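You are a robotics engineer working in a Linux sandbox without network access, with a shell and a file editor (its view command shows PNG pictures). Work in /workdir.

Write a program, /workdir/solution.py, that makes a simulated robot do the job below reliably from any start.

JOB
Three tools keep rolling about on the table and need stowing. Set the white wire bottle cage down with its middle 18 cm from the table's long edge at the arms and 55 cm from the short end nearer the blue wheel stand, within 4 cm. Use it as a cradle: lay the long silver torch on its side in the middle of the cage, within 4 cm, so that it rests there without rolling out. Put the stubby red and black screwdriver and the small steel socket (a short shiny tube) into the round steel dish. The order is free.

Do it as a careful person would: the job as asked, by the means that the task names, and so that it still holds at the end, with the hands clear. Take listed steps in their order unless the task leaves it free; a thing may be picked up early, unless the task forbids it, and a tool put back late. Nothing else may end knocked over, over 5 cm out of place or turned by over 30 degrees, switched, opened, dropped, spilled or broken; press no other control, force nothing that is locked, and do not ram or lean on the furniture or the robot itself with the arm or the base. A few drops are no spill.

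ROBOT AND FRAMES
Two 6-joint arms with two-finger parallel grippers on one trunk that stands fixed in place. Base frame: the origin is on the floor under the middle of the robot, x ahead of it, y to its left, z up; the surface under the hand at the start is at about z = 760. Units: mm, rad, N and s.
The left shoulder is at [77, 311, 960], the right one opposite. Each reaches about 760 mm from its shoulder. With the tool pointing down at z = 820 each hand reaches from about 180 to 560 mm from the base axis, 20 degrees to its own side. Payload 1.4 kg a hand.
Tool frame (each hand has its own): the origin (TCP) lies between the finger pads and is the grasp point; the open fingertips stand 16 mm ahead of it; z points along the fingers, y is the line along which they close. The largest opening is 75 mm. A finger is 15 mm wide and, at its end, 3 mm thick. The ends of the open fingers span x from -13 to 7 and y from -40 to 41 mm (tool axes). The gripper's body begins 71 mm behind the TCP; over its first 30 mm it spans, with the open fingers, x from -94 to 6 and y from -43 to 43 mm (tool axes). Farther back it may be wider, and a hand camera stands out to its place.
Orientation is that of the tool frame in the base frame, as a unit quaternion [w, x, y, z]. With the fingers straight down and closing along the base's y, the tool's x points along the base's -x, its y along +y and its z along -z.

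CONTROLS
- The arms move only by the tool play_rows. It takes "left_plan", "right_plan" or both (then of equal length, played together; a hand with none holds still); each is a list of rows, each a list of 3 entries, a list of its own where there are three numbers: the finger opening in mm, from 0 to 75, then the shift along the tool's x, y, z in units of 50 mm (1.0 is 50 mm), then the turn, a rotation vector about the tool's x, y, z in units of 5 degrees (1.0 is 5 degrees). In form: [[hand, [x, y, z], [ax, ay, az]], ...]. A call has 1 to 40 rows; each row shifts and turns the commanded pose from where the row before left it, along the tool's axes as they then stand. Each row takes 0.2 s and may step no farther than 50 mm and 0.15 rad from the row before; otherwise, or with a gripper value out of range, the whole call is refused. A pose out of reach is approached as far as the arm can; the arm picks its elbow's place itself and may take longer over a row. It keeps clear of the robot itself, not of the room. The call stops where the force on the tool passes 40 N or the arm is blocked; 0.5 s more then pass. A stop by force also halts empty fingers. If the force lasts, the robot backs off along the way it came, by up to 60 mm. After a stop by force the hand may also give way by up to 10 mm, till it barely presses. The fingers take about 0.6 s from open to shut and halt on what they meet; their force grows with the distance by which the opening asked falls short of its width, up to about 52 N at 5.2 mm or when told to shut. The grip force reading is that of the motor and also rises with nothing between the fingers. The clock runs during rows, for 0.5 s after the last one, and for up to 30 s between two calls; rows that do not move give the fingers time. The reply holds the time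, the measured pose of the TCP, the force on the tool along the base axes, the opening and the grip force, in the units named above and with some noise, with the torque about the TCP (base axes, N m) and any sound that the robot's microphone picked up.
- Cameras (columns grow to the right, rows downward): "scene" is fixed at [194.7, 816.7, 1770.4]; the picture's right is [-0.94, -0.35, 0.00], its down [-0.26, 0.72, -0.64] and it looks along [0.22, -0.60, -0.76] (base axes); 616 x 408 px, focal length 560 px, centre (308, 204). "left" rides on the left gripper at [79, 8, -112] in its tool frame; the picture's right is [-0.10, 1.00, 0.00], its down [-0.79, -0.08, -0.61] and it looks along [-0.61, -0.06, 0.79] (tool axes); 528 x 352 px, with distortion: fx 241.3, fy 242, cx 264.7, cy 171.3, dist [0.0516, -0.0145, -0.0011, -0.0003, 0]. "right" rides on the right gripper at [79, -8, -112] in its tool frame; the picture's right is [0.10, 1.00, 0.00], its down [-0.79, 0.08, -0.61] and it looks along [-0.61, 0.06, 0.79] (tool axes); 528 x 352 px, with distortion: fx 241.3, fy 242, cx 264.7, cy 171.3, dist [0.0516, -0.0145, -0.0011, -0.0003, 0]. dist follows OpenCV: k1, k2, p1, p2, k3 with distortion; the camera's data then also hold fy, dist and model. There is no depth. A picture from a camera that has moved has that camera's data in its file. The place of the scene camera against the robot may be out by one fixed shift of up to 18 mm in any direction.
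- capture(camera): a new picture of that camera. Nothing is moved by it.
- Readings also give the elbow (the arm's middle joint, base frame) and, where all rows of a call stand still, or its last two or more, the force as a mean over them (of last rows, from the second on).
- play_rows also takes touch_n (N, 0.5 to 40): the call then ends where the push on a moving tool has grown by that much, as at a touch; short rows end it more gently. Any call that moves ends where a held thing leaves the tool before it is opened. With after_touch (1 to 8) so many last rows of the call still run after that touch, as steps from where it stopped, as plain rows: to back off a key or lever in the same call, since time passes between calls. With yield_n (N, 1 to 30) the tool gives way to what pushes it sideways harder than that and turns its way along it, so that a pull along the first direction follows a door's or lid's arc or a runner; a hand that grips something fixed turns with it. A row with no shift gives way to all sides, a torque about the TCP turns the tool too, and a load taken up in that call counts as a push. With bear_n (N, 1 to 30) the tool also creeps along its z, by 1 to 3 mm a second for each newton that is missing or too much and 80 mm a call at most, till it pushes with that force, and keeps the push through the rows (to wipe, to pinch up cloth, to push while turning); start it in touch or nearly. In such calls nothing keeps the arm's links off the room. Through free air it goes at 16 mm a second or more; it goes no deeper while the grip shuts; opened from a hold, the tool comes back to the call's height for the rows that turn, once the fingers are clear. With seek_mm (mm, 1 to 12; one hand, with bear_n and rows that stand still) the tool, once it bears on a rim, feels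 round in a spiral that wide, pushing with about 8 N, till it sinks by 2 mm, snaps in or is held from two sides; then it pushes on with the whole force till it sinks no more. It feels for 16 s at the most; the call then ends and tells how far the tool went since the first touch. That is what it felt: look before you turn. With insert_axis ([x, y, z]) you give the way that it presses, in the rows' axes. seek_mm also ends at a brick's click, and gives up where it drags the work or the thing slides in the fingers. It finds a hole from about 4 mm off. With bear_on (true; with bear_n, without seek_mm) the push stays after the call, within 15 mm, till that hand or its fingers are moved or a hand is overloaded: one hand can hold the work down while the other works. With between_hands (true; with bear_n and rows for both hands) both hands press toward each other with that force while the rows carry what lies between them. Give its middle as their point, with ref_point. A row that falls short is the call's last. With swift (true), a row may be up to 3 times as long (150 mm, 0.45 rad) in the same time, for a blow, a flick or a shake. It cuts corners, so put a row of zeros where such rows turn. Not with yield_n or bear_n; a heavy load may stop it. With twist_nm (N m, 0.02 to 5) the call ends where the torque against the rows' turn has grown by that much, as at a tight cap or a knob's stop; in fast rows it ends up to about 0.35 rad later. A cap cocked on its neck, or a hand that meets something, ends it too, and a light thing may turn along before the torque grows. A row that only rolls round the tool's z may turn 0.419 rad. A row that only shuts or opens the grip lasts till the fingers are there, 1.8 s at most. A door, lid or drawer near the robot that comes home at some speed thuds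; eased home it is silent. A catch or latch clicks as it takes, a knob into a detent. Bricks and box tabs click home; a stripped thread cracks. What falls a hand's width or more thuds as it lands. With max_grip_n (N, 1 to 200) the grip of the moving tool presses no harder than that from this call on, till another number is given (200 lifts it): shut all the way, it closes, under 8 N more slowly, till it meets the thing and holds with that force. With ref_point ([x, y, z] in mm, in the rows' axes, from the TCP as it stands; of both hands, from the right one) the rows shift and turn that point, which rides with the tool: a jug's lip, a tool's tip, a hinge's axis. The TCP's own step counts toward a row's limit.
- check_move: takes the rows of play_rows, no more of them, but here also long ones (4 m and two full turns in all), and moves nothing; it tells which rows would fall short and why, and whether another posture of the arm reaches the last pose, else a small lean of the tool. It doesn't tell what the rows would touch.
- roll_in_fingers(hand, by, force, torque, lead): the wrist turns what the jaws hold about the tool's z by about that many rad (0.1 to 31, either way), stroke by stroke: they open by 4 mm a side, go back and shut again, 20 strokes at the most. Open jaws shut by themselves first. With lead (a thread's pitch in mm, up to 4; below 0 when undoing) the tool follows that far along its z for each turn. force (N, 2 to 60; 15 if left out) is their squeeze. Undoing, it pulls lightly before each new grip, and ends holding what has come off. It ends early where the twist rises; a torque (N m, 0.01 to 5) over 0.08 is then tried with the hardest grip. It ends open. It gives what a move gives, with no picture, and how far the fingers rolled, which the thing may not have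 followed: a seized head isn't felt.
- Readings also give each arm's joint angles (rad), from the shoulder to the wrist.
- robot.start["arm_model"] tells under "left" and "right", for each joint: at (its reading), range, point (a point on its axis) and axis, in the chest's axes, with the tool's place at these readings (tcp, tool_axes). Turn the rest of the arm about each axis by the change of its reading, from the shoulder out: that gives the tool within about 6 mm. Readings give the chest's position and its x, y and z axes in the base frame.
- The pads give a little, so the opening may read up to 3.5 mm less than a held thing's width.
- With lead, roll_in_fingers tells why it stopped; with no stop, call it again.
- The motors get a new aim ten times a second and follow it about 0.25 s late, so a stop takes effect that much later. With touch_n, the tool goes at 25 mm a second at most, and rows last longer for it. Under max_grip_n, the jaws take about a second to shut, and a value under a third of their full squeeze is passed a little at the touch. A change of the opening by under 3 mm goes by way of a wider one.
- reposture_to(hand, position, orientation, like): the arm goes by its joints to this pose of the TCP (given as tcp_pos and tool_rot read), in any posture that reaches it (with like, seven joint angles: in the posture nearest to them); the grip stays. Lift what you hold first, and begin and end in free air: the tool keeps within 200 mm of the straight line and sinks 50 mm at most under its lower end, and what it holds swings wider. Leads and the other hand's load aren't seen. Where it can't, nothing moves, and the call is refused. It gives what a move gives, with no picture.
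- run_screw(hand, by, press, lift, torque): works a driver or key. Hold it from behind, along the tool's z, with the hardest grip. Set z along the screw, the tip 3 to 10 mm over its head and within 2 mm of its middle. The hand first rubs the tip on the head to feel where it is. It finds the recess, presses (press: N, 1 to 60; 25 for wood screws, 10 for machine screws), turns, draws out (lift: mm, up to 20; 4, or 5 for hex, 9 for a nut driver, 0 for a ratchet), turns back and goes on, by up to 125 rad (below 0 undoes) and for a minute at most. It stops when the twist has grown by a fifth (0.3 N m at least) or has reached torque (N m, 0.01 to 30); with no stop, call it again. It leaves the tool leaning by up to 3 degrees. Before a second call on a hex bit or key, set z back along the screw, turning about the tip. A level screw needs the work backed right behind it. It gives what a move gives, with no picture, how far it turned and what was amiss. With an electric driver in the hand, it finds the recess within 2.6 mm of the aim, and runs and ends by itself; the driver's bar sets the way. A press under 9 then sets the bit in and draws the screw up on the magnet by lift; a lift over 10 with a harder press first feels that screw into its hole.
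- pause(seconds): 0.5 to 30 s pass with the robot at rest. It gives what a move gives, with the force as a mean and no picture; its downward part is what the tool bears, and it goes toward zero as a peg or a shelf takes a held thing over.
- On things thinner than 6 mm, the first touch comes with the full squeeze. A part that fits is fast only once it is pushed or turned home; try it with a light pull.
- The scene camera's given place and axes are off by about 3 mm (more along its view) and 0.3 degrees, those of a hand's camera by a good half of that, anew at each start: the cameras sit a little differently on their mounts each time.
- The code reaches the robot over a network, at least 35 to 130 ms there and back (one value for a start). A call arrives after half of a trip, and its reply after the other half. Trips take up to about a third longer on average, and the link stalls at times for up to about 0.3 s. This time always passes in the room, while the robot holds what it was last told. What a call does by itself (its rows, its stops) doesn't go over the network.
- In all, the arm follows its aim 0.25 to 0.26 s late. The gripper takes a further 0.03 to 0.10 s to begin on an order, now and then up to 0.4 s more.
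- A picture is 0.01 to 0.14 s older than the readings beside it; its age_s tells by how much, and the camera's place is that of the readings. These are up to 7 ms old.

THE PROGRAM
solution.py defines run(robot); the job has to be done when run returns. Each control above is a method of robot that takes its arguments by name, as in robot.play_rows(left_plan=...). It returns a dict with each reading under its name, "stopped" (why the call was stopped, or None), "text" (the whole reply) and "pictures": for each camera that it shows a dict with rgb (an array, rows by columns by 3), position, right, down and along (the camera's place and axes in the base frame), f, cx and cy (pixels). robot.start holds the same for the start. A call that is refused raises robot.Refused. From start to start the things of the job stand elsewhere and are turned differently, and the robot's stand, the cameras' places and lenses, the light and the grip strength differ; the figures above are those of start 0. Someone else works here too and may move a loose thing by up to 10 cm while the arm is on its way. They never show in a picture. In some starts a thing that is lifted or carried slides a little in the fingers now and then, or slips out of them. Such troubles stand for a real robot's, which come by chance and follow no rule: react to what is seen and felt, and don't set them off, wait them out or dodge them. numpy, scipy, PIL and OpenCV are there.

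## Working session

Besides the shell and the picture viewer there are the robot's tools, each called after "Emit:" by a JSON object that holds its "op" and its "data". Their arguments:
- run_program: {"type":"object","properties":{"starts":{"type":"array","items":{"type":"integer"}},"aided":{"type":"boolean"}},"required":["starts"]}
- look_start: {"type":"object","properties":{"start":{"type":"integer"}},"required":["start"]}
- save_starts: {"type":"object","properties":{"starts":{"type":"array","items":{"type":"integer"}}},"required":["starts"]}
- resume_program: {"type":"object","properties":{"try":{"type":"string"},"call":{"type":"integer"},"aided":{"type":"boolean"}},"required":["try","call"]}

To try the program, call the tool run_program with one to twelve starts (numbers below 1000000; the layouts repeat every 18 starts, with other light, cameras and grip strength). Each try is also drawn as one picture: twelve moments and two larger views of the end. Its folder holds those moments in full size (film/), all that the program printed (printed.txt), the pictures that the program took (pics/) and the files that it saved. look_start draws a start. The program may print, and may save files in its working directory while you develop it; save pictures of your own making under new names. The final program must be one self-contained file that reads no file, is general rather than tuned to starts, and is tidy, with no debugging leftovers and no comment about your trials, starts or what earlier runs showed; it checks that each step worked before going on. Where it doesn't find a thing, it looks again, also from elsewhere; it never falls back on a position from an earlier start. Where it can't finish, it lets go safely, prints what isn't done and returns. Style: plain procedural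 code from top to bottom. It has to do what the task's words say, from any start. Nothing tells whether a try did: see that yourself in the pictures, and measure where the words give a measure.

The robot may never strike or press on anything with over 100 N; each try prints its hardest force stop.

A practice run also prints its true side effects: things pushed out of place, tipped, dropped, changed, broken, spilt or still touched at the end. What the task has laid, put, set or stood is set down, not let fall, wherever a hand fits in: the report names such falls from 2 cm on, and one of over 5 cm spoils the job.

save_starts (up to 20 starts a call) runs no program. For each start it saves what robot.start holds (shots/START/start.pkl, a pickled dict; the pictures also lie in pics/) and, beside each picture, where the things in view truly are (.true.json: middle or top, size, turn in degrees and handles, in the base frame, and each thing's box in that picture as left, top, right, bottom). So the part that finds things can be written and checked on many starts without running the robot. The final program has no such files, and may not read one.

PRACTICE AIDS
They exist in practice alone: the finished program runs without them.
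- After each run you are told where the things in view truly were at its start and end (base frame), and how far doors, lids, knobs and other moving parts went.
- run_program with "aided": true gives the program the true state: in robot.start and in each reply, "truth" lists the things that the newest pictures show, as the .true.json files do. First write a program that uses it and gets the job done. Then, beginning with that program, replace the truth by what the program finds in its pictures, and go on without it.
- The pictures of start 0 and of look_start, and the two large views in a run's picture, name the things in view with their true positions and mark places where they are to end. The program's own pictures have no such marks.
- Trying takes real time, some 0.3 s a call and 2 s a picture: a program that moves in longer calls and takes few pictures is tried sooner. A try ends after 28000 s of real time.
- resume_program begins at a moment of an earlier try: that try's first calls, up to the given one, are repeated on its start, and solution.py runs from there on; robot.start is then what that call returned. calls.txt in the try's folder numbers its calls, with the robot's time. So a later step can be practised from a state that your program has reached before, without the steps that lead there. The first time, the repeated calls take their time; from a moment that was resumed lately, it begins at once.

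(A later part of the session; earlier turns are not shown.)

Emit:
{"op": "run_program", "data": {"starts": [1,4,6,7,8,9,10,11,13,16,21,36], "aided": true}}

```text
start 1: the program ran to its end; ended at 268 s after 144 calls; force stops 0; side effects: none; picture: runs/014_start1/film.png
truly, at the start (base frame, mm): bottle cage middle [761.0, 208.0, 794.0], turned -124.0 degrees; table front strip top [569.0, 53.0, 760.0], turned -135.0 degrees; torch middle [495.0, 71.0, 782.0], turned -135.0 degrees; stubby screwdriver middle [344.0, -52.0, 776.0], turned 17.0 degrees; parts dish top [480.0, -134.0, 774.0], turned -143.0 degrees; 13 mm socket middle [267.0, -128.0, 774.0], turned -23.0 degrees; steel parts dish middle [480.0, -134.0, 781.0], turned -143.0 degrees; worn brake pad middle [483.0, -331.0, 765.0], turned -145.0 degrees; left pedal spindle middle [542.0, -294.0, 772.0], turned to -0.0 degrees (shut 0.0, open 360.0); left pedal middle [573.0, -247.0, 772.0], turned -123.0 degrees; 16-tooth sprocket middle [403.0, -417.0, 761.0], turned -135.0 degrees; new brake pad middle [524.0, -374.0, 765.0], turned -136.0 degrees; right pedal spindle middle [613.0, -352.0, 772.0], turned to -0.0 degrees (shut 0.0, open 360.0); worn brake pad middle [569.0, -421.0, 765.0], turned -127.0 degrees
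truly, at the end (base frame, mm): bottle cage middle [621.0, 21.0, 794.0], turned -169.0 degrees; table front strip top [569.0, 53.0, 760.0], turned -135.0 degrees; torch middle [592.0, 14.0, 785.0], turned -169.0 degrees; stubby screwdriver middle [490.0, -145.0, 790.0], turned 20.0 degrees; parts dish top [480.0, -134.0, 774.0], turned -144.0 degrees; 13 mm socket middle [472.0, -102.0, 788.0], turned -10.0 degrees; jockey wheel middle [211.0, -530.0, 767.0], turned -115.0 degrees; derailleur clamp band middle [168.0, -591.0, 790.0], turned to 0.0 degrees (shut 0.0, open 100.0); jockey wheel middle [256.0, -584.0, 767.0], turned -135.0 degrees; 16-tooth sprocket middle [403.0, -417.0, 761.0], turned -135.0 degrees; gear tray middle [178.0, -587.0, 777.0], turned 125.0 degrees; derailleur cage middle [114.0, -624.0, 806.0], slid to -0.0 (shut 0.0, open 12.0); front derailleur middle [149.0, -610.0, 782.0], turned -135.0 degrees; 18-tooth sprocket middle [477.0, -477.0, 761.0], turned -115.0 degrees; derailleur cable arm middle [184.0, -690.0, 802.0], turned to -0.0 degrees (shut 0.0, open 25.0); worn brake pad middle [483.0, -331.0, 765.0], turned -145.0 degrees
truly, parts that move: left pedal spindle turns from 0 (shut) to 360 (open) degrees: -0 at the start, -0 to -0 on the way, -0 at the end; right pedal spindle turns from 0 (shut) to 360 (open) degrees: -0 at the start, -0 to -0 on the way, -0 at the end; derailleur clamp band turns from 0 (shut) to 100 (open) degrees: 0 at the start, 0 to 0 on the way, 0 at the end; derailleur cage slides from 0 (shut) to 12 (open) mm: -0 at the start, -0 to -0 on the way, -0 at the end; derailleur cable arm turns from 0 (shut) to 25 (open) degrees: -0 at the start, -0 to -0 on the way, -0 at the end; bell lever turns from 0 (shut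) to 20 (open) degrees: -0 at the start, -0 to -0 on the way, -0 at the end; lamp key slides from 0 (shut) to 2 (open) mm: -0 at the start, -0 to -0 on the way, -0 at the end
Trouble: no way to set the socket down.
Trouble: no way to set the socket down.
Trouble: no way to set the socket down.

start 4: the program ran to its end; ended at 361 s after 208 calls; force stops 0; side effects: none; picture: runs/014_start4/film.png
truly, at the start (base frame, mm): bottle cage middle [612.0, 167.0, 794.0], turned -59.0 degrees; table front strip top [534.0, 18.0, 760.0], turned -135.0 degrees; torch middle [472.0, 68.0, 782.0], turned 39.0 degrees; stubby screwdriver middle [306.0, -206.0, 776.0], turned -50.0 degrees; parts dish top [443.0, -150.0, 774.0], turned 138.0 degrees; 13 mm socket middle [383.0, -278.0, 774.0], turned 147.0 degrees; steel parts dish middle [443.0, -150.0, 781.0], turned 138.0 degrees; worn brake pad middle [448.0, -367.0, 765.0], turned -145.0 degrees; left pedal spindle middle [507.0, -330.0, 772.0], turned to -0.0 degrees (shut 0.0, open 360.0); left pedal middle [537.0, -283.0, 772.0], turned -123.0 degrees; 16-tooth sprocket middle [368.0, -452.0, 761.0], turned -135.0 degrees; new brake pad middle [489.0, -409.0, 765.0], turned -136.0 degrees; right pedal spindle middle [578.0, -387.0, 772.0], turned to -0.0 degrees (shut 0.0, open 360.0); worn brake pad middle [533.0, -456.0, 765.0], turned -127.0 degrees; 18-tooth sprocket middle [442.0, -513.0, 761.0], turned -115.0 degrees; right pedal middle [622.0, -353.0, 772.0], turned -143.0 degrees
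truly, at the end (base frame, mm): bottle cage middle [585.0, -15.0, 794.0], turned -144.0 degrees; table front strip top [534.0, 18.0, 760.0], turned -135.0 degrees; torch middle [560.0, -33.0, 785.0], turned -144.0 degrees; stubby screwdriver middle [434.0, -164.0, 788.0], turned -46.0 degrees; parts dish top [443.0, -150.0, 774.0], turned 138.0 degrees; 13 mm socket middle [468.0, -132.0, 788.0], turned 160.0 degrees; 16-tooth sprocket middle [368.0, -452.0, 761.0], turned -135.0 degrees; jockey wheel middle [176.0, -565.0, 767.0], turned -115.0 degrees; jockey wheel middle [221.0, -620.0, 767.0], turned -135.0 degrees; derailleur clamp band middle [133.0, -626.0, 790.0], turned to 0.0 degrees (shut 0.0, open 100.0); worn brake pad middle [448.0, -367.0, 765.0], turned -145.0 degrees; 18-tooth sprocket middle [442.0, -513.0, 761.0], turned -115.0 degrees; gear tray middle [142.0, -623.0, 777.0], turned 125.0 degrees; new brake pad middle [489.0, -409.0, 765.0], turned -136.0 degrees; front derailleur middle [113.0, -645.0, 782.0], turned -135.0 degrees; derailleur cage middle [79.0, -659.0, 806.0], slid to -0.0 (shut 0.0, open 12.0)
truly, parts that move: left pedal spindle turns from 0 (shut) to 360 (open) degrees: -0 at the start, -0 to -0 on the way, -0 at the end; right pedal spindle turns from 0 (shut) to 360 (open) degrees: -0 at the start, -0 to -0 on the way, -0 at the end; bell lever turns from 0 (shut) to 20 (open) degrees: -0 at the start, -0 to -0 on the way, -0 at the end; lamp key slides from 0 (shut) to 2 (open) mm: -0 at the start, -0 to -0 on the way, -0 at the end; derailleur clamp band turns from 0 (shut) to 100 (open) degrees: 0 at the start, 0 to 0 on the way, 0 at the end; derailleur cage slides from 0 (shut) to 12 (open) mm: -0 at the start, -0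 to -0 on the way, -0 at the end

start 6: the program ran to its end; ended at 285 s after 150 calls; force stops 0; side effects: none; picture: runs/014_start6/film.png
truly, at the start (base frame, mm): bottle cage middle [415.0, 433.0, 794.0], turned 84.0 degrees; table front strip top [315.0, 340.0, 760.0], turned -90.0 degrees; torch middle [213.0, 343.0, 782.0], turned 95.0 degrees; stubby screwdriver middle [226.0, 149.0, 776.0], turned -97.0 degrees; parts dish top [397.0, 131.0, 774.0], turned 89.0 degrees; 13 mm socket middle [299.0, -91.0, 774.0], turned 130.0 degrees; steel parts dish middle [397.0, 131.0, 781.0], turned 89.0 degrees; bell lever middle [526.0, 468.0, 777.0], turned to -0.0 degrees (shut 0.0, open 20.0); worn brake pad middle [526.0, 7.0, 765.0], turned -100.0 degrees; bicycle bell middle [574.0, 485.0, 782.0], turned -70.0 degrees; tyre lever middle [560.0, 385.0, 764.0], turned 8.0 degrees; tyre lever middle [554.0, 349.0, 764.0], turned 1.0 degrees; tyre lever middle [548.0, 312.0, 764.0], turned -6.0 degrees; left pedal spindle middle [542.0, 75.0, 772.0], turned to -0.0 degrees (shut 0.0, open 360.0); left pedal middle [530.0, 130.0, 772.0], turned -78.0 degrees; 16-tooth sprocket middle [530.0, -110.0, 761.0], turned -90.0 degrees
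truly, at the end (base frame, mm): bottle cage middle [371.0, 348.0, 794.0], turned 72.0 degrees; table front strip top [315.0, 340.0, 760.0], turned -90.0 degrees; torch middle [377.0, 371.0, 786.0], turned 70.0 degrees; stubby screwdriver middle [384.0, 126.0, 790.0], turned -99.0 degrees; parts dish top [397.0, 131.0, 774.0], turned 89.0 degrees; 13 mm socket middle [415.0, 115.0, 788.0], turned 163.0 degrees; derailleur cage middle [472.0, -460.0, 806.0], slid to -0.0 (shut 0.0, open 12.0); front derailleur middle [486.0, -426.0, 782.0], turned -90.0 degrees; gear tray middle [491.0, -390.0, 777.0], turned 170.0 degrees; jockey wheel middle [474.0, -326.0, 767.0], turned -70.0 degrees; saddle middle [479.0, -620.0, 793.0], turned -167.0 degrees; bell lever middle [526.0, 468.0, 777.0], turned to -0.0 degrees (shut 0.0, open 20.0); jockey wheel middle [544.0, -332.0, 767.0], turned -90.0 degrees; bicycle bell middle [574.0, 485.0, 782.0], turned -70.0 degrees; tyre lever middle [560.0, 385.0, 764.0], turned 8.0 degrees; tyre lever middle [554.0, 349.0, 764.0], turned 1.0 degrees
truly, parts that move: bell lever turns from 0 (shut) to 20 (open) degrees: -0 at the start, -0 to -0 on the way, -0 at the end; left pedal spindle turns from 0 (shut) to 360 (open) degrees: -0 at the start, -0 to -0 on the way, -0 at the end; derailleur clamp band turns from 0 (shut) to 100 (open) degrees: 0 at the start, 0 to 0 on the way, 0 at the end; lamp key slides from 0 (shut) to 2 (open) mm: -0 at the start, -0 to -0 on the way, -0 at the end; right pedal spindle turns from 0 (shut) to 360 (open) degrees: -0 at the start, -0 to -0 on the way, -0 at the end; derailleur cage slides from 0 (shut) to 12 (open) mm: -0 at the start, -0 to -0 on the way, -0 at the end
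Trouble: no way to set the socket down.
Trouble: no way to set the socket down.
Trouble: no way to set the socket down.

start 7: the program ran to its end; ended at 1025 s after 440 calls; force stops 0; side effects: none; picture: runs/014_start7/film.png
truly, at the start (base frame, mm): bottle cage middle [703.0, 262.0, 794.0], turned 103.0 degrees; table front strip top [498.0, 53.0, 760.0], turned -135.0 degrees; torch middle [435.0, 115.0, 782.0], turned 57.0 degrees; stubby screwdriver middle [246.0, -92.0, 776.0], turned -120.0 degrees; parts dish top [407.0, -124.0, 774.0], turned -135.0 degrees; 13 mm socket middle [234.0, -216.0, 774.0], turned -85.0 degrees; steel parts dish middle [407.0, -124.0, 781.0], turned -135.0 degrees; worn brake pad middle [412.0, -331.0, 765.0], turned -145.0 degrees; left pedal middle [502.0, -247.0, 772.0], turned -123.0 degrees; left pedal spindle middle [472.0, -294.0, 772.0], turned to -0.0 degrees (shut 0.0, open 360.0); new brake pad middle [453.0, -374.0, 765.0], turned -136.0 degrees; 16-tooth sprocket middle [332.0, -417.0, 761.0], turned -135.0 degrees; right pedal spindle middle [542.0, -352.0, 772.0], turned to -0.0 degrees (shut 0.0, open 360.0); right pedal middle [587.0, -318.0, 772.0], turned -143.0 degrees; worn brake pad middle [498.0, -421.0, 765.0], turned -127.0 degrees; tyre lever middle [643.0, -131.0, 764.0], turned -51.0 degrees
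truly, at the end (base frame, mm): bottle cage middle [703.0, 262.0, 794.0], turned 103.0 degrees; table front strip top [498.0, 53.0, 760.0], turned -135.0 degrees; torch middle [435.0, 115.0, 782.0], turned 57.0 degrees; stubby screwdriver middle [246.0, -92.0, 776.0], turned -120.0 degrees; parts dish top [407.0, -124.0, 774.0], turned -135.0 degrees; 13 mm socket middle [411.0, -158.0, 788.0], turned -34.0 degrees; 16-tooth sprocket middle [332.0, -417.0, 761.0], turned -135.0 degrees; 18-tooth sprocket middle [407.0, -477.0, 761.0], turned -115.0 degrees; worn brake pad middle [412.0, -331.0, 765.0], turned -145.0 degrees; jockey wheel middle [141.0, -530.0, 767.0], turned -115.0 degrees; new brake pad middle [453.0, -374.0, 765.0], turned -136.0 degrees; jockey wheel middle [185.0, -584.0, 767.0], turned -135.0 degrees; worn brake pad middle [498.0, -421.0, 765.0], turned -127.0 degrees; derailleur clamp band middle [97.0, -591.0, 790.0], turned to 0.0 degrees (shut 0.0, open 100.0); left pedal spindle middle [472.0, -294.0, 772.0], turned to -0.0 degrees (shut 0.0, open 360.0); gear tray middle [107.0, -587.0, 777.0], turned 125.0 degrees
truly, parts that move: left pedal spindle turns from 0 (shut) to 360 (open) degrees: -0 at the start, -0 to -0 on the way, -0 at the end; right pedal spindle turns from 0 (shut) to 360 (open) degrees: -0 at the start, -0 to -0 on the way, -0 at the end; bell lever turns from 0 (shut) to 20 (open) degrees: -0 at the start, -0 to -0 on the way, -0 at the end; derailleur clamp band turns from 0 (shut) to 100 (open) degrees: 0 at the start, 0 to 0 on the way, 0 at the end; lamp key slides from 0 (shut) to 2 (open) mm: -0 at the start, -0 to -0 on the way, -0 at the end
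Trouble: could not line up with the screwdriver.
Trouble: a finger met something on the way to the cage.
Trouble: could not line up with the screwdriver.
Trouble: a finger met something on the way to the cage.
Trouble: could not line up with the screwdriver.
Trouble: a finger met something on the way to the cage.
Trouble: could not line up with the screwdriver.
Trouble: a finger met something on the way to the cage.
Trouble: could not line up with the screwdriver.
Trouble: a finger met something on the way to the cage.
Not done: the screwdriver is not seen in its place.
Not done: the cage is not seen in its place.
Not done: the torch is not seen in its place.

start 8: the program ran to its end; ended at 255 s after 159 calls; force stops 0; side effects: none; picture: runs/014_start8/film.png
truly, at the start (base frame, mm): bottle cage middle [706.0, 206.0, 794.0], turned 57.0 degrees; table front strip top [498.0, 53.0, 760.0], turned -135.0 degrees; torch middle [489.0, 154.0, 782.0], turned 46.0 degrees; stubby screwdriver middle [238.0, -86.0, 776.0], turned 52.0 degrees; parts dish top [407.0, -124.0, 774.0], turned -135.0 degrees; 13 mm socket middle [208.0, -174.0, 774.0], turned 42.0 degrees; steel parts dish middle [407.0, -124.0, 781.0], turned -135.0 degrees; worn brake pad middle [412.0, -331.0, 765.0], turned -145.0 degrees; left pedal middle [502.0, -247.0, 772.0], turned -123.0 degrees; left pedal spindle middle [472.0, -294.0, 772.0], turned to -0.0 degrees (shut 0.0, open 360.0); new brake pad middle [453.0, -374.0, 765.0], turned -136.0 degrees; 16-tooth sprocket middle [332.0, -417.0, 761.0], turned -135.0 degrees; right pedal spindle middle [542.0, -352.0, 772.0], turned to -0.0 degrees (shut 0.0, open 360.0); right pedal middle [587.0, -318.0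, 772.0], turned -143.0 degrees; tyre lever middle [643.0, -131.0, 764.0], turned -51.0 degrees; worn brake pad middle [498.0, -421.0, 765.0], turned -127.0 degrees
truly, at the end (base frame, mm): bottle cage middle [546.0, 22.0, 794.0], turned 60.0 degrees; table front strip top [498.0, 53.0, 760.0], turned -135.0 degrees; torch middle [556.0, 42.0, 787.0], turned 58.0 degrees; stubby screwdriver middle [396.0, -115.0, 790.0], turned 81.0 degrees; parts dish top [407.0, -124.0, 774.0], turned -135.0 degrees; 13 mm socket middle [436.0, -103.0, 788.0], turned 126.0 degrees; 16-tooth sprocket middle [332.0, -417.0, 761.0], turned -135.0 degrees; jockey wheel middle [141.0, -530.0, 767.0], turned -115.0 degrees; 18-tooth sprocket middle [407.0, -477.0, 761.0], turned -115.0 degrees; jockey wheel middle [185.0, -584.0, 767.0], turned -135.0 degrees; worn brake pad middle [412.0, -331.0, 765.0], turned -145.0 degrees; derailleur clamp band middle [97.0, -591.0, 790.0], turned to 0.0 degrees (shut 0.0, open 100.0); new brake pad middle [453.0, -374.0, 765.0], turned -136.0 degrees; gear tray middle [107.0, -587.0, 777.0], turned 125.0 degrees; worn brake pad middle [498.0, -421.0, 765.0], turned -127.0 degrees; front derailleur middle [78.0, -610.0, 782.0], turned -135.0 degrees
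truly, parts that move: left pedal spindle turns from 0 (shut) to 360 (open) degrees: -0 at the start, -0 to -0 on the way, -0 at the end; right pedal spindle turns from 0 (shut) to 360 (open) degrees: -0 at the start, -0 to -0 on the way, -0 at the end; bell lever turns from 0 (shut) to 20 (open) degrees: -0 at the start, -0 to -0 on the way, -0 at the end; lamp key slides from 0 (shut) to 2 (open) mm: -0 at the start, -0 to -0 on the way, -0 at the end; derailleur clamp band turns from 0 (shut) to 100 (open) degrees: 0 at the start, 0 to 0 on the way, 0 at the end

start 9: the program ran to its end; ended at 281 s after 170 calls; force stops 0; side effects: none; picture: runs/014_start9/film.png
truly, at the start (base frame, mm): bottle cage middle [656.0, 126.0, 794.0], turned -149.0 degrees; table front strip top [499.0, -18.0, 760.0], turned -135.0 degrees; torch middle [424.0, 27.0, 782.0], turned 60.0 degrees; stubby screwdriver middle [274.0, -118.0, 776.0], turned 15.0 degrees; parts dish top [407.0, -194.0, 774.0], turned -135.0 degrees; 13 mm socket middle [310.0, -257.0, 774.0], turned 96.0 degrees; steel parts dish middle [407.0, -194.0, 781.0], turned -135.0 degrees; left pedal middle [502.0, -318.0, 772.0], turned -123.0 degrees; worn brake pad middle [412.0, -402.0, 765.0], turned -145.0 degrees; left pedal spindle middle [472.0, -365.0, 772.0], turned to -0.0 degrees (shut 0.0, open 360.0); new brake pad middle [453.0, -445.0, 765.0], turned -136.0 degrees; 16-tooth sprocket middle [332.0, -488.0, 761.0], turned -135.0 degrees; right pedal spindle middle [542.0, -422.0, 772.0], turned to -0.0 degrees (shut 0.0, open 360.0); tyre lever middle [643.0, -202.0, 764.0], turned -51.0 degrees; right pedal middle [587.0, -389.0, 772.0], turned -143.0 degrees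; worn brake pad middle [498.0, -492.0, 765.0], turned -127.0 degrees
truly, at the end (base frame, mm): bottle cage middle [542.0, -55.0, 794.0], turned 118.0 degrees; table front strip top [499.0, -18.0, 760.0], turned -135.0 degrees; torch middle [530.0, -33.0, 786.0], turned 118.0 degrees; stubby screwdriver middle [401.0, -207.0, 790.0], turned -40.0 degrees; parts dish top [407.0, -194.0, 774.0], turned -135.0 degrees; 13 mm socket middle [429.0, -181.0, 788.0], turned 107.0 degrees; 16-tooth sprocket middle [332.0, -488.0, 761.0], turned -135.0 degrees; worn brake pad middle [412.0, -402.0, 765.0], turned -145.0 degrees; new brake pad middle [453.0, -445.0, 765.0], turned -136.0 degrees; 18-tooth sprocket middle [407.0, -548.0, 761.0], turned -115.0 degrees; jockey wheel middle [141.0, -601.0, 767.0], turned -115.0 degrees; left pedal spindle middle [472.0, -365.0, 772.0], turned to -0.0 degrees (shut 0.0, open 360.0); jockey wheel middle [185.0, -655.0, 767.0], turned -135.0 degrees; worn brake pad middle [498.0, -492.0, 765.0], turned -127.0 degrees; derailleur clamp band middle [97.0, -661.0, 790.0], turned to 0.0 degrees (shut 0.0, open 100.0); left pedal middle [502.0, -318.0, 772.0], turned -123.0 degrees
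truly, parts that move: left pedal spindle turns from 0 (shut) to 360 (open) degrees: -0 at the start, -0 to -0 on the way, -0 at the end; right pedal spindle turns from 0 (shut) to 360 (open) degrees: -0 at the start, -0 to -0 on the way, -0 at the end; bell lever turns from 0 (shut) to 20 (open) degrees: -0 at the start, -0 to -0 on the way, -0 at the end; lamp key slides from 0 (shut) to 2 (open) mm: -0 at the start, -0 to -0 on the way, -0 at the end; derailleur clamp band turns from 0 (shut) to 100 (open) degrees: 0 at the start, 0 to 0 on the way, 0 at the end

start 10: the program ran to its end; ended at 312 s after 182 calls; force stops 0; side effects: none; picture: runs/014_start10/film.png
truly, at the start (base frame, mm): bottle cage middle [644.0, 88.0, 794.0], turned 84.0 degrees; table front strip top [569.0, -18.0, 760.0], turned -135.0 degrees; torch middle [453.0, -1.0, 782.0], turned -133.0 degrees; stubby screwdriver middle [354.0, -111.0, 776.0], turned -82.0 degrees; parts dish top [477.0, -194.0, 774.0], turned -135.0 degrees; 13 mm socket middle [374.0, -276.0, 774.0], turned -149.0 degrees; steel parts dish middle [477.0, -194.0, 781.0], turned -135.0 degrees; worn brake pad middle [483.0, -402.0, 765.0], turned -145.0 degrees; left pedal spindle middle [542.0, -365.0, 772.0], turned to -0.0 degrees (shut 0.0, open 360.0); left pedal middle [573.0, -318.0, 772.0], turned -123.0 degrees; 16-tooth sprocket middle [403.0, -488.0, 761.0], turned -135.0 degrees; new brake pad middle [524.0, -445.0, 765.0], turned -136.0 degrees; right pedal spindle middle [613.0, -423.0, 772.0], turned to -0.0 degrees (shut 0.0, open 360.0); worn brake pad middle [569.0, -492.0, 765.0], turned -127.0 degrees; 18-tooth sprocket middle [477.0, -548.0, 761.0], turned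 -115.0 degrees; right pedal middle [658.0, -389.0, 772.0], turned -143.0 degrees
truly, at the end (base frame, mm): bottle cage middle [623.0, -48.0, 794.0], turned 145.0 degrees; table front strip top [569.0, -18.0, 760.0], turned -135.0 degrees; torch middle [600.0, -33.0, 786.0], turned 144.0 degrees; stubby screwdriver middle [465.0, -198.0, 790.0], turned -78.0 degrees; parts dish top [477.0, -194.0, 774.0], turned -135.0 degrees; 13 mm socket middle [507.0, -194.0, 788.0], turned -65.0 degrees; 16-tooth sprocket middle [403.0, -488.0, 761.0], turned -135.0 degrees; jockey wheel middle [211.0, -601.0, 767.0], turned -115.0 degrees; worn brake pad middle [483.0, -402.0, 765.0], turned -145.0 degrees; jockey wheel middle [256.0, -655.0, 767.0], turned -135.0 degrees; derailleur clamp band middle [168.0, -661.0, 790.0], turned to 0.0 degrees (shut 0.0, open 100.0); gear tray middle [178.0, -658.0, 777.0], turned 125.0 degrees; 18-tooth sprocket middle [477.0, -548.0, 761.0], turned -115.0 degrees; new brake pad middle [524.0, -445.0, 765.0], turned -136.0 degrees; front derailleur middle [149.0, -681.0, 782.0], turned -135.0 degrees; derailleur cage middle [114.0, -694.0, 806.0], slid to -0.0 (shut 0.0, open 12.0)
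truly, parts that move: left pedal spindle turns from 0 (shut) to 360 (open) degrees: -0 at the start, -0 to -0 on the way, -0 at the end; right pedal spindle turns from 0 (shut) to 360 (open) degrees: -0 at the start, -0 to -0 on the way, -0 at the end; derailleur cage slides from 0 (shut) to 12 (open) mm: -0 at the start, -0 to -0 on the way, -0 at the end; bell lever turns from 0 (shut) to 20 (open) degrees: -0 at the start, -0 to -0 on the way, -0 at the end; derailleur clamp band turns from 0 (shut) to 100 (open) degrees: 0 at the start, 0 to 0 on the way, 0 at the end; lamp key slides from 0 (shut) to 2 (open) mm: -0 at the start, -0 to -0 on the way, -0 at the end

start 11: the program ran to its end; ended at 254 s after 146 calls; force stops 0; side effects: none; picture: runs/014_start11/film.png
truly, at the start (base frame, mm): bottle cage middle [612.0, 214.0, 794.0], turned -81.0 degrees; table front strip top [499.0, 53.0, 760.0], turned -135.0 degrees; torch middle [424.0, 71.0, 782.0], turned -135.0 degrees; stubby screwdriver middle [263.0, -69.0, 776.0], turned -48.0 degrees; parts dish top [407.0, -124.0, 774.0], turned -135.0 degrees; 13 mm socket middle [319.0, -59.0, 774.0], turned -156.0 degrees; steel parts dish middle [407.0, -124.0, 781.0], turned -135.0 degrees; worn brake pad middle [412.0, -331.0, 765.0], turned -145.0 degrees; left pedal middle [502.0, -247.0, 772.0], turned -123.0 degrees; left pedal spindle middle [472.0, -294.0, 772.0], turned to -0.0 degrees (shut 0.0, open 360.0); new brake pad middle [453.0, -374.0, 765.0], turned -136.0 degrees; 16-tooth sprocket middle [332.0, -417.0, 761.0], turned -135.0 degrees
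truly, at the end (base frame, mm): bottle cage middle [544.0, 18.0, 794.0], turned -85.0 degrees; table front strip top [499.0, 53.0, 760.0], turned -135.0 degrees; torch middle [547.0, -12.0, 784.0], turned -85.0 degrees; stubby screwdriver middle [403.0, -138.0, 790.0], turned -41.0 degrees; parts dish top [407.0, -124.0, 774.0], turned -135.0 degrees; 13 mm socket middle [428.0, -107.0, 788.0], turned 101.0 degrees; 16-tooth sprocket middle [332.0, -417.0, 761.0], turned -135.0 degrees; jockey wheel middle [140.0, -530.0, 767.0], turned -115.0 degrees; 18-tooth sprocket middle [407.0, -477.0, 761.0], turned -115.0 degrees; jockey wheel middle [185.0, -584.0, 767.0], turned -135.0 degrees; worn brake pad middle [412.0, -331.0, 765.0], turned -145.0 degrees; derailleur clamp band middle [97.0, -591.0, 790.0], turned to 0.0 degrees (shut 0.0, open 100.0); new brake pad middle [453.0, -374.0, 765.0], turned -136.0 degrees; gear tray middle [107.0, -587.0, 777.0], turned 125.0 degrees; worn brake pad middle [498.0, -421.0, 765.0], turned -127.0 degrees; front derailleur middle [78.0, -610.0, 782.0], turned -135.0 degrees
truly, parts that move: left pedal spindle turns from 0 (shut) to 360 (open) degrees: -0 at the start, -0 to -0 on the way, -0 at the end; derailleur cage slides from 0 (shut) to 12 (open) mm: -0 at the start, -0 to -0 on the way, -0 at the end; bell lever turns from 0 (shut) to 20 (open) degrees: -0 at the start, -0 to -0 on the way, -0 at the end; right pedal spindle turns from 0 (shut) to 360 (open) degrees: -0 at the start, -0 to -0 on the way, -0 at the end; lamp key slides from 0 (shut) to 2 (open) mm: -0 at the start, -0 to -0 on the way, -0 at the end; derailleur clamp band turns from 0 (shut) to 100 (open) degrees: 0 at the start, 0 to 0 on the way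, 0 at the end

start 13: the program ran to its end; ended at 300 s after 174 calls; force stops 0; side effects: none; picture: runs/014_start13/film.png
truly, at the start (base frame, mm): bottle cage middle [596.0, 27.0, 794.0], turned -138.0 degrees; table front strip top [534.0, 18.0, 760.0], turned -135.0 degrees; torch middle [449.0, 64.0, 782.0], turned -125.0 degrees; stubby screwdriver middle [335.0, -82.0, 776.0], turned -128.0 degrees; parts dish top [414.0, -168.0, 774.0], turned -137.0 degrees; 13 mm socket middle [243.0, -151.0, 774.0], turned 20.0 degrees; steel parts dish middle [414.0, -168.0, 781.0], turned -137.0 degrees; worn brake pad middle [448.0, -367.0, 765.0], turned -145.0 degrees; left pedal spindle middle [507.0, -330.0, 772.0], turned to -0.0 degrees (shut 0.0, open 360.0); left pedal middle [537.0, -283.0, 772.0], turned -123.0 degrees; 16-tooth sprocket middle [368.0, -452.0, 761.0], turned -135.0 degrees; new brake pad middle [489.0, -409.0, 765.0], turned -136.0 degrees; right pedal spindle middle [578.0, -387.0, 772.0], turned to -0.0 degrees (shut 0.0, open 360.0); worn brake pad middle [533.0, -456.0, 765.0], turned -127.0 degrees; 18-tooth sprocket middle [442.0, -513.0, 761.0], turned -115.0 degrees; right pedal middle [622.0, -353.0, 772.0], turned -143.0 degrees
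truly, at the end (base frame, mm): bottle cage middle [584.0, -17.0, 794.0], turned -157.0 degrees; table front strip top [534.0, 18.0, 760.0], turned -135.0 degrees; torch middle [561.0, -27.0, 787.0], turned -157.0 degrees; stubby screwdriver middle [399.0, -168.0, 790.0], turned -119.0 degrees; parts dish top [414.0, -167.0, 774.0], turned -137.0 degrees; 13 mm socket middle [422.0, -196.0, 788.0], turned -126.0 degrees; 16-tooth sprocket middle [368.0, -452.0, 761.0], turned -135.0 degrees; jockey wheel middle [176.0, -565.0, 767.0], turned -115.0 degrees; jockey wheel middle [221.0, -620.0, 767.0], turned -135.0 degrees; worn brake pad middle [448.0, -367.0, 765.0], turned -145.0 degrees; 18-tooth sprocket middle [442.0, -513.0, 761.0], turned -115.0 degrees; derailleur clamp band middle [133.0, -626.0, 790.0], turned to 0.0 degrees (shut 0.0, open 100.0); new brake pad middle [489.0, -409.0, 765.0], turned -136.0 degrees; gear tray middle [142.0, -623.0, 777.0], turned 125.0 degrees; front derailleur middle [113.0, -645.0, 782.0], turned -135.0 degrees; left pedal spindle middle [507.0, -330.0, 772.0], turned to -0.0 degrees (shut 0.0, open 360.0)
truly, parts that move: left pedal spindle turns from 0 (shut) to 360 (open) degrees: -0 at the start, -0 to -0 on the way, -0 at the end; right pedal spindle turns from 0 (shut) to 360 (open) degrees: -0 at the start, -0 to -0 on the way, -0 at the end; derailleur clamp band turns from 0 (shut) to 100 (open) degrees: 0 at the start, 0 to 0 on the way, 0 at the end; derailleur cage slides from 0 (shut) to 12 (open) mm: -0 at the start, -0 to -0 on the way, -0 at the end; bell lever turns from 0 (shut) to 20 (open) degrees: -0 at the start, -0 to -0 on the way, -0 at the end; lamp key slides from 0 (shut) to 2 (open) mm: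 -0 at the start, -0 to -0 on the way, -0 at the end

start 16: the program ran to its end; ended at 277 s after 154 calls; force stops 0; side effects: none; picture: runs/014_start16/film.png
truly, at the start (base frame, mm): bottle cage middle [755.0, 111.0, 794.0], turned -44.0 degrees; table front strip top [534.0, 18.0, 760.0], turned -135.0 degrees; torch middle [483.0, 110.0, 782.0], turned -140.0 degrees; stubby screwdriver middle [292.0, -98.0, 776.0], turned -41.0 degrees; parts dish top [426.0, -163.0, 774.0], turned -48.0 degrees; 13 mm socket middle [337.0, -282.0, 774.0], turned -91.0 degrees; steel parts dish middle [426.0, -163.0, 781.0], turned -48.0 degrees; worn brake pad middle [448.0, -367.0, 765.0], turned -145.0 degrees; left pedal spindle middle [507.0, -330.0, 772.0], turned to -0.0 degrees (shut 0.0, open 360.0); left pedal middle [537.0, -283.0, 772.0], turned -123.0 degrees; 16-tooth sprocket middle [368.0, -452.0, 761.0], turned -135.0 degrees; new brake pad middle [489.0, -409.0, 765.0], turned -136.0 degrees; right pedal spindle middle [578.0, -387.0, 772.0], turned to -0.0 degrees (shut 0.0, open 360.0); worn brake pad middle [533.0, -456.0, 765.0], turned -127.0 degrees; right pedal middle [622.0, -353.0, 772.0], turned -143.0 degrees; 18-tooth sprocket middle [442.0, -513.0, 761.0], turned -115.0 degrees
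truly, at the end (base frame, mm): bottle cage middle [582.0, -14.0, 794.0], turned -119.0 degrees; table front strip top [534.0, 18.0, 760.0], turned -135.0 degrees; torch middle [571.0, -38.0, 787.0], turned -121.0 degrees; stubby screwdriver middle [421.0, -176.0, 790.0], turned -39.0 degrees; parts dish top [426.0, -163.0, 774.0], turned -48.0 degrees; 13 mm socket middle [448.0, -147.0, 788.0], turned -83.0 degrees; 16-tooth sprocket middle [368.0, -452.0, 761.0], turned -135.0 degrees; jockey wheel middle [176.0, -565.0, 767.0], turned -115.0 degrees; jockey wheel middle [221.0, -620.0, 767.0], turned -135.0 degrees; worn brake pad middle [448.0, -367.0, 765.0], turned -145.0 degrees; 18-tooth sprocket middle [442.0, -513.0, 761.0], turned -115.0 degrees; derailleur clamp band middle [133.0, -626.0, 790.0], turned to 0.0 degrees (shut 0.0, open 100.0); new brake pad middle [489.0, -409.0, 765.0], turned -136.0 degrees; gear tray middle [142.0, -623.0, 777.0], turned 125.0 degrees; front derailleur middle [113.0, -645.0, 782.0], turned -135.0 degrees; left pedal spindle middle [507.0, -330.0, 772.0], turned to -0.0 degrees (shut 0.0, open 360.0)
truly, parts that move: left pedal spindle turns from 0 (shut) to 360 (open) degrees: -0 at the start, -0 to -0 on the way, -0 at the end; right pedal spindle turns from 0 (shut) to 360 (open) degrees: -0 at the start, -0 to -0 on the way, -0 at the end; derailleur cage slides from 0 (shut) to 12 (open) mm: -0 at the start, -0 to -0 on the way, -0 at the end; bell lever turns from 0 (shut) to 20 (open) degrees: -0 at the start, -0 to -0 on the way, -0 at the end; derailleur clamp band turns from 0 (shut) to 100 (open) degrees: 0 at the start, 0 to 0 on the way, 0 at the end; lamp key slides from 0 (shut) to 2 (open) mm: -0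 at the start, -0 to -0 on the way, -0 at the end

start 21: the program did not end by itself; ended at 226 s after 142 calls; force stops 0; side effects: bottle cage is still touched; picture: runs/014_start21/film.png
truly, at the start (base frame, mm): bottle cage middle [696.0, 94.0, 794.0], turned 40.0 degrees; table front strip top [534.0, 18.0, 760.0], turned -135.0 degrees; torch middle [424.0, 33.0, 782.0], turned 62.0 degrees; stubby screwdriver middle [317.0, -71.0, 776.0], turned -42.0 degrees; parts dish top [453.0, -158.0, 774.0], turned 27.0 degrees; 13 mm socket middle [271.0, -337.0, 774.0], turned -178.0 degrees; steel parts dish middle [453.0, -158.0, 781.0], turned 27.0 degrees; worn brake pad middle [448.0, -367.0, 765.0], turned -145.0 degrees; left pedal spindle middle [507.0, -330.0, 772.0], turned to -0.0 degrees (shut 0.0, open 360.0); left pedal middle [537.0, -283.0, 772.0], turned -123.0 degrees; 16-tooth sprocket middle [368.0, -452.0, 761.0], turned -135.0 degrees; new brake pad middle [489.0, -409.0, 765.0], turned -136.0 degrees; right pedal spindle middle [578.0, -387.0, 772.0], turned to -0.0 degrees (shut 0.0, open 360.0); worn brake pad middle [533.0, -456.0, 765.0], turned -127.0 degrees; right pedal middle [622.0, -353.0, 772.0], turned -143.0 degrees
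truly, at the end (base frame, mm): bottle cage middle [577.0, -16.0, 827.0], turned 84.0 degrees; table front strip top [534.0, 18.0, 760.0], turned -135.0 degrees; torch middle [424.0, 33.0, 782.0], turned 62.0 degrees; stubby screwdriver middle [450.0, -169.0, 790.0], turned -41.0 degrees; parts dish top [453.0, -158.0, 774.0], turned 27.0 degrees; 13 mm socket middle [469.0, -139.0, 788.0], turned 160.0 degrees; steel parts dish middle [453.0, -158.0, 781.0], turned 27.0 degrees; tyre lever middle [679.0, -167.0, 764.0], turned -51.0 degrees; tyre lever middle [709.0, -145.0, 764.0], turned -44.0 degrees; tyre lever middle [739.0, -123.0, 764.0], turned -37.0 degrees; left pedal middle [537.0, -283.0, 772.0], turned -123.0 degrees; bell lever middle [773.0, -41.0, 777.0], turned to -0.0 degrees (shut 0.0, open 20.0); bicycle bell middle [819.0, -63.0, 782.0], turned -115.0 degrees; left pedal spindle middle [507.0, -330.0, 772.0], turned to -0.0 degrees (shut 0.0, open 360.0); right pedal middle [622.0, -353.0, 772.0], turned -143.0 degrees; right pedal spindle middle [578.0, -387.0, 772.0], turned to -0.0 degrees (shut 0.0, open 360.0)
truly, parts that move: left pedal spindle turns from 0 (shut) to 360 (open) degrees: -0 at the start, -0 to -0 on the way, -0 at the end; right pedal spindle turns from 0 (shut) to 360 (open) degrees: -0 at the start, -0 to -0 on the way, -0 at the end; bell lever turns from 0 (shut) to 20 (open) degrees: -0 at the start, -0 to -0 on the way, -0 at the end; derailleur clamp band turns from 0 (shut) to 100 (open) degrees: 0 at the start, 0 to 0 on the way, 0 at the end; lamp key slides from 0 (shut) to 2 (open) mm: -0 at the start, -0 to -0 on the way, -0 at the end

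start 36: the program ran to its end; ended at 276 s after 163 calls; force stops 0; side effects: none; picture: runs/014_start36/film.png
truly, at the start (base frame, mm): bottle cage middle [722.0, 216.0, 794.0], turned 103.0 degrees; table front strip top [534.0, 18.0, 760.0], turned -135.0 degrees; torch middle [400.0, 18.0, 782.0], turned -145.0 degrees; stubby screwdriver middle [278.0, -117.0, 776.0], turned -70.0 degrees; parts dish top [472.0, -152.0, 774.0], turned -45.0 degrees; 13 mm socket middle [354.0, -214.0, 774.0], turned 31.0 degrees; steel parts dish middle [472.0, -152.0, 781.0], turned -45.0 degrees; worn brake pad middle [448.0, -367.0, 765.0], turned -145.0 degrees; left pedal spindle middle [507.0, -330.0, 772.0], turned to -0.0 degrees (shut 0.0, open 360.0); left pedal middle [537.0, -283.0, 772.0], turned -123.0 degrees; 16-tooth sprocket middle [368.0, -452.0, 761.0], turned -135.0 degrees; new brake pad middle [489.0, -409.0, 765.0], turned -136.0 degrees; right pedal spindle middle [578.0, -387.0, 772.0], turned to -0.0 degrees (shut 0.0, open 360.0); worn brake pad middle [533.0, -456.0, 765.0], turned -127.0 degrees; right pedal middle [622.0, -353.0, 772.0], turned -143.0 degrees; 18-tooth sprocket middle [442.0, -513.0, 761.0], turned -115.0 degrees
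truly, at the end (base frame, mm): bottle cage middle [586.0, -14.0, 794.0], turned 133.0 degrees; table front strip top [534.0, 18.0, 760.0], turned -135.0 degrees; torch middle [567.0, 5.0, 786.0], turned 133.0 degrees; stubby screwdriver middle [486.0, -157.0, 790.0], turned -79.0 degrees; parts dish top [472.0, -152.0, 774.0], turned -45.0 degrees; 13 mm socket middle [445.0, -171.0, 788.0], turned 57.0 degrees; 16-tooth sprocket middle [368.0, -452.0, 761.0], turned -135.0 degrees; jockey wheel middle [176.0, -565.0, 767.0], turned -115.0 degrees; jockey wheel middle [221.0, -620.0, 767.0], turned -135.0 degrees; worn brake pad middle [448.0, -367.0, 765.0], turned -145.0 degrees; 18-tooth sprocket middle [442.0, -513.0, 761.0], turned -115.0 degrees; derailleur clamp band middle [133.0, -626.0, 790.0], turned to 0.0 degrees (shut 0.0, open 100.0); new brake pad middle [489.0, -409.0, 765.0], turned -136.0 degrees; gear tray middle [142.0, -623.0, 777.0], turned 125.0 degrees; front derailleur middle [113.0, -645.0, 782.0], turned -135.0 degrees; left pedal spindle middle [507.0, -330.0, 772.0], turned to -0.0 degrees (shut 0.0, open 360.0)
truly, parts that move: left pedal spindle turns from 0 (shut) to 360 (open) degrees: -0 at the start, -0 to -0 on the way, -0 at the end; right pedal spindle turns from 0 (shut) to 360 (open) degrees: -0 at the start, -0 to -0 on the way, -0 at the end; bell lever turns from 0 (shut) to 20 (open) degrees: -0 at the start, -0 to -0 on the way, -0 at the end; derailleur clamp band turns from 0 (shut) to 100 (open) degrees: 0 at the start, 0 to 0 on the way, 0 at the end; derailleur cage slides from 0 (shut) to 12 (open) mm: -0 at the start, -0 to -0 on the way, -0 at the end; lamp key slides from 0 (shut) to 2 (open) mm: -0 at the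 start, -0 to -0 on the way, -0 at the end
```

```bash
cd /workdir; ls; ls runs | tail -30; wc -l src/*.py
```

```text
ba.py
build.sh
calls.py
cam0.py
data
dev.py
devsrc
ex1.py
ex2.py
ex_common.py
fitcage.py
fitoff.py
k0.py
lib0.py
mkdata.py
montage.py
notes.sh
pics
pics.py
runs
shots
show.py
solution.py
src
start0
sub.py
t.py
t_avg.py
t_cagefit.py
t_crop.py
t_cue.py
t_det.py
t_dry.py
t_feat.py
t_gauge.py
t_grip.py
t_lag.py
t_learn.py
t_map.py
t_plan.py
t_stat.py
t_sum.py
t_table.py
t_worst.py
t_zoom.py
truth.py
v
vol.py
002_start6
003_start6
004_start15
005_start0
009_start3
010_start0
010_start2
011_start18
012_start3
012_start41
012_start6
013_start15
013_start18
013_start3
014_start1
014_start10
014_start11
014_start13
014_start16
014_start21
014_start36
014_start4
014_start6
014_start7
014_start8
014_start9
  103 src/a_head.py
   54 src/b_cam.py
   58 src/c_table.py
  232 src/d_map.py
   77 src/e_body.py
  101 src/f_shapes.py
  257 src/g_plan.py
  162 src/h_move.py
  204 src/i_see.py
  106 src/j_track.py
  322 src/k_jobs.py
 1676 total
```

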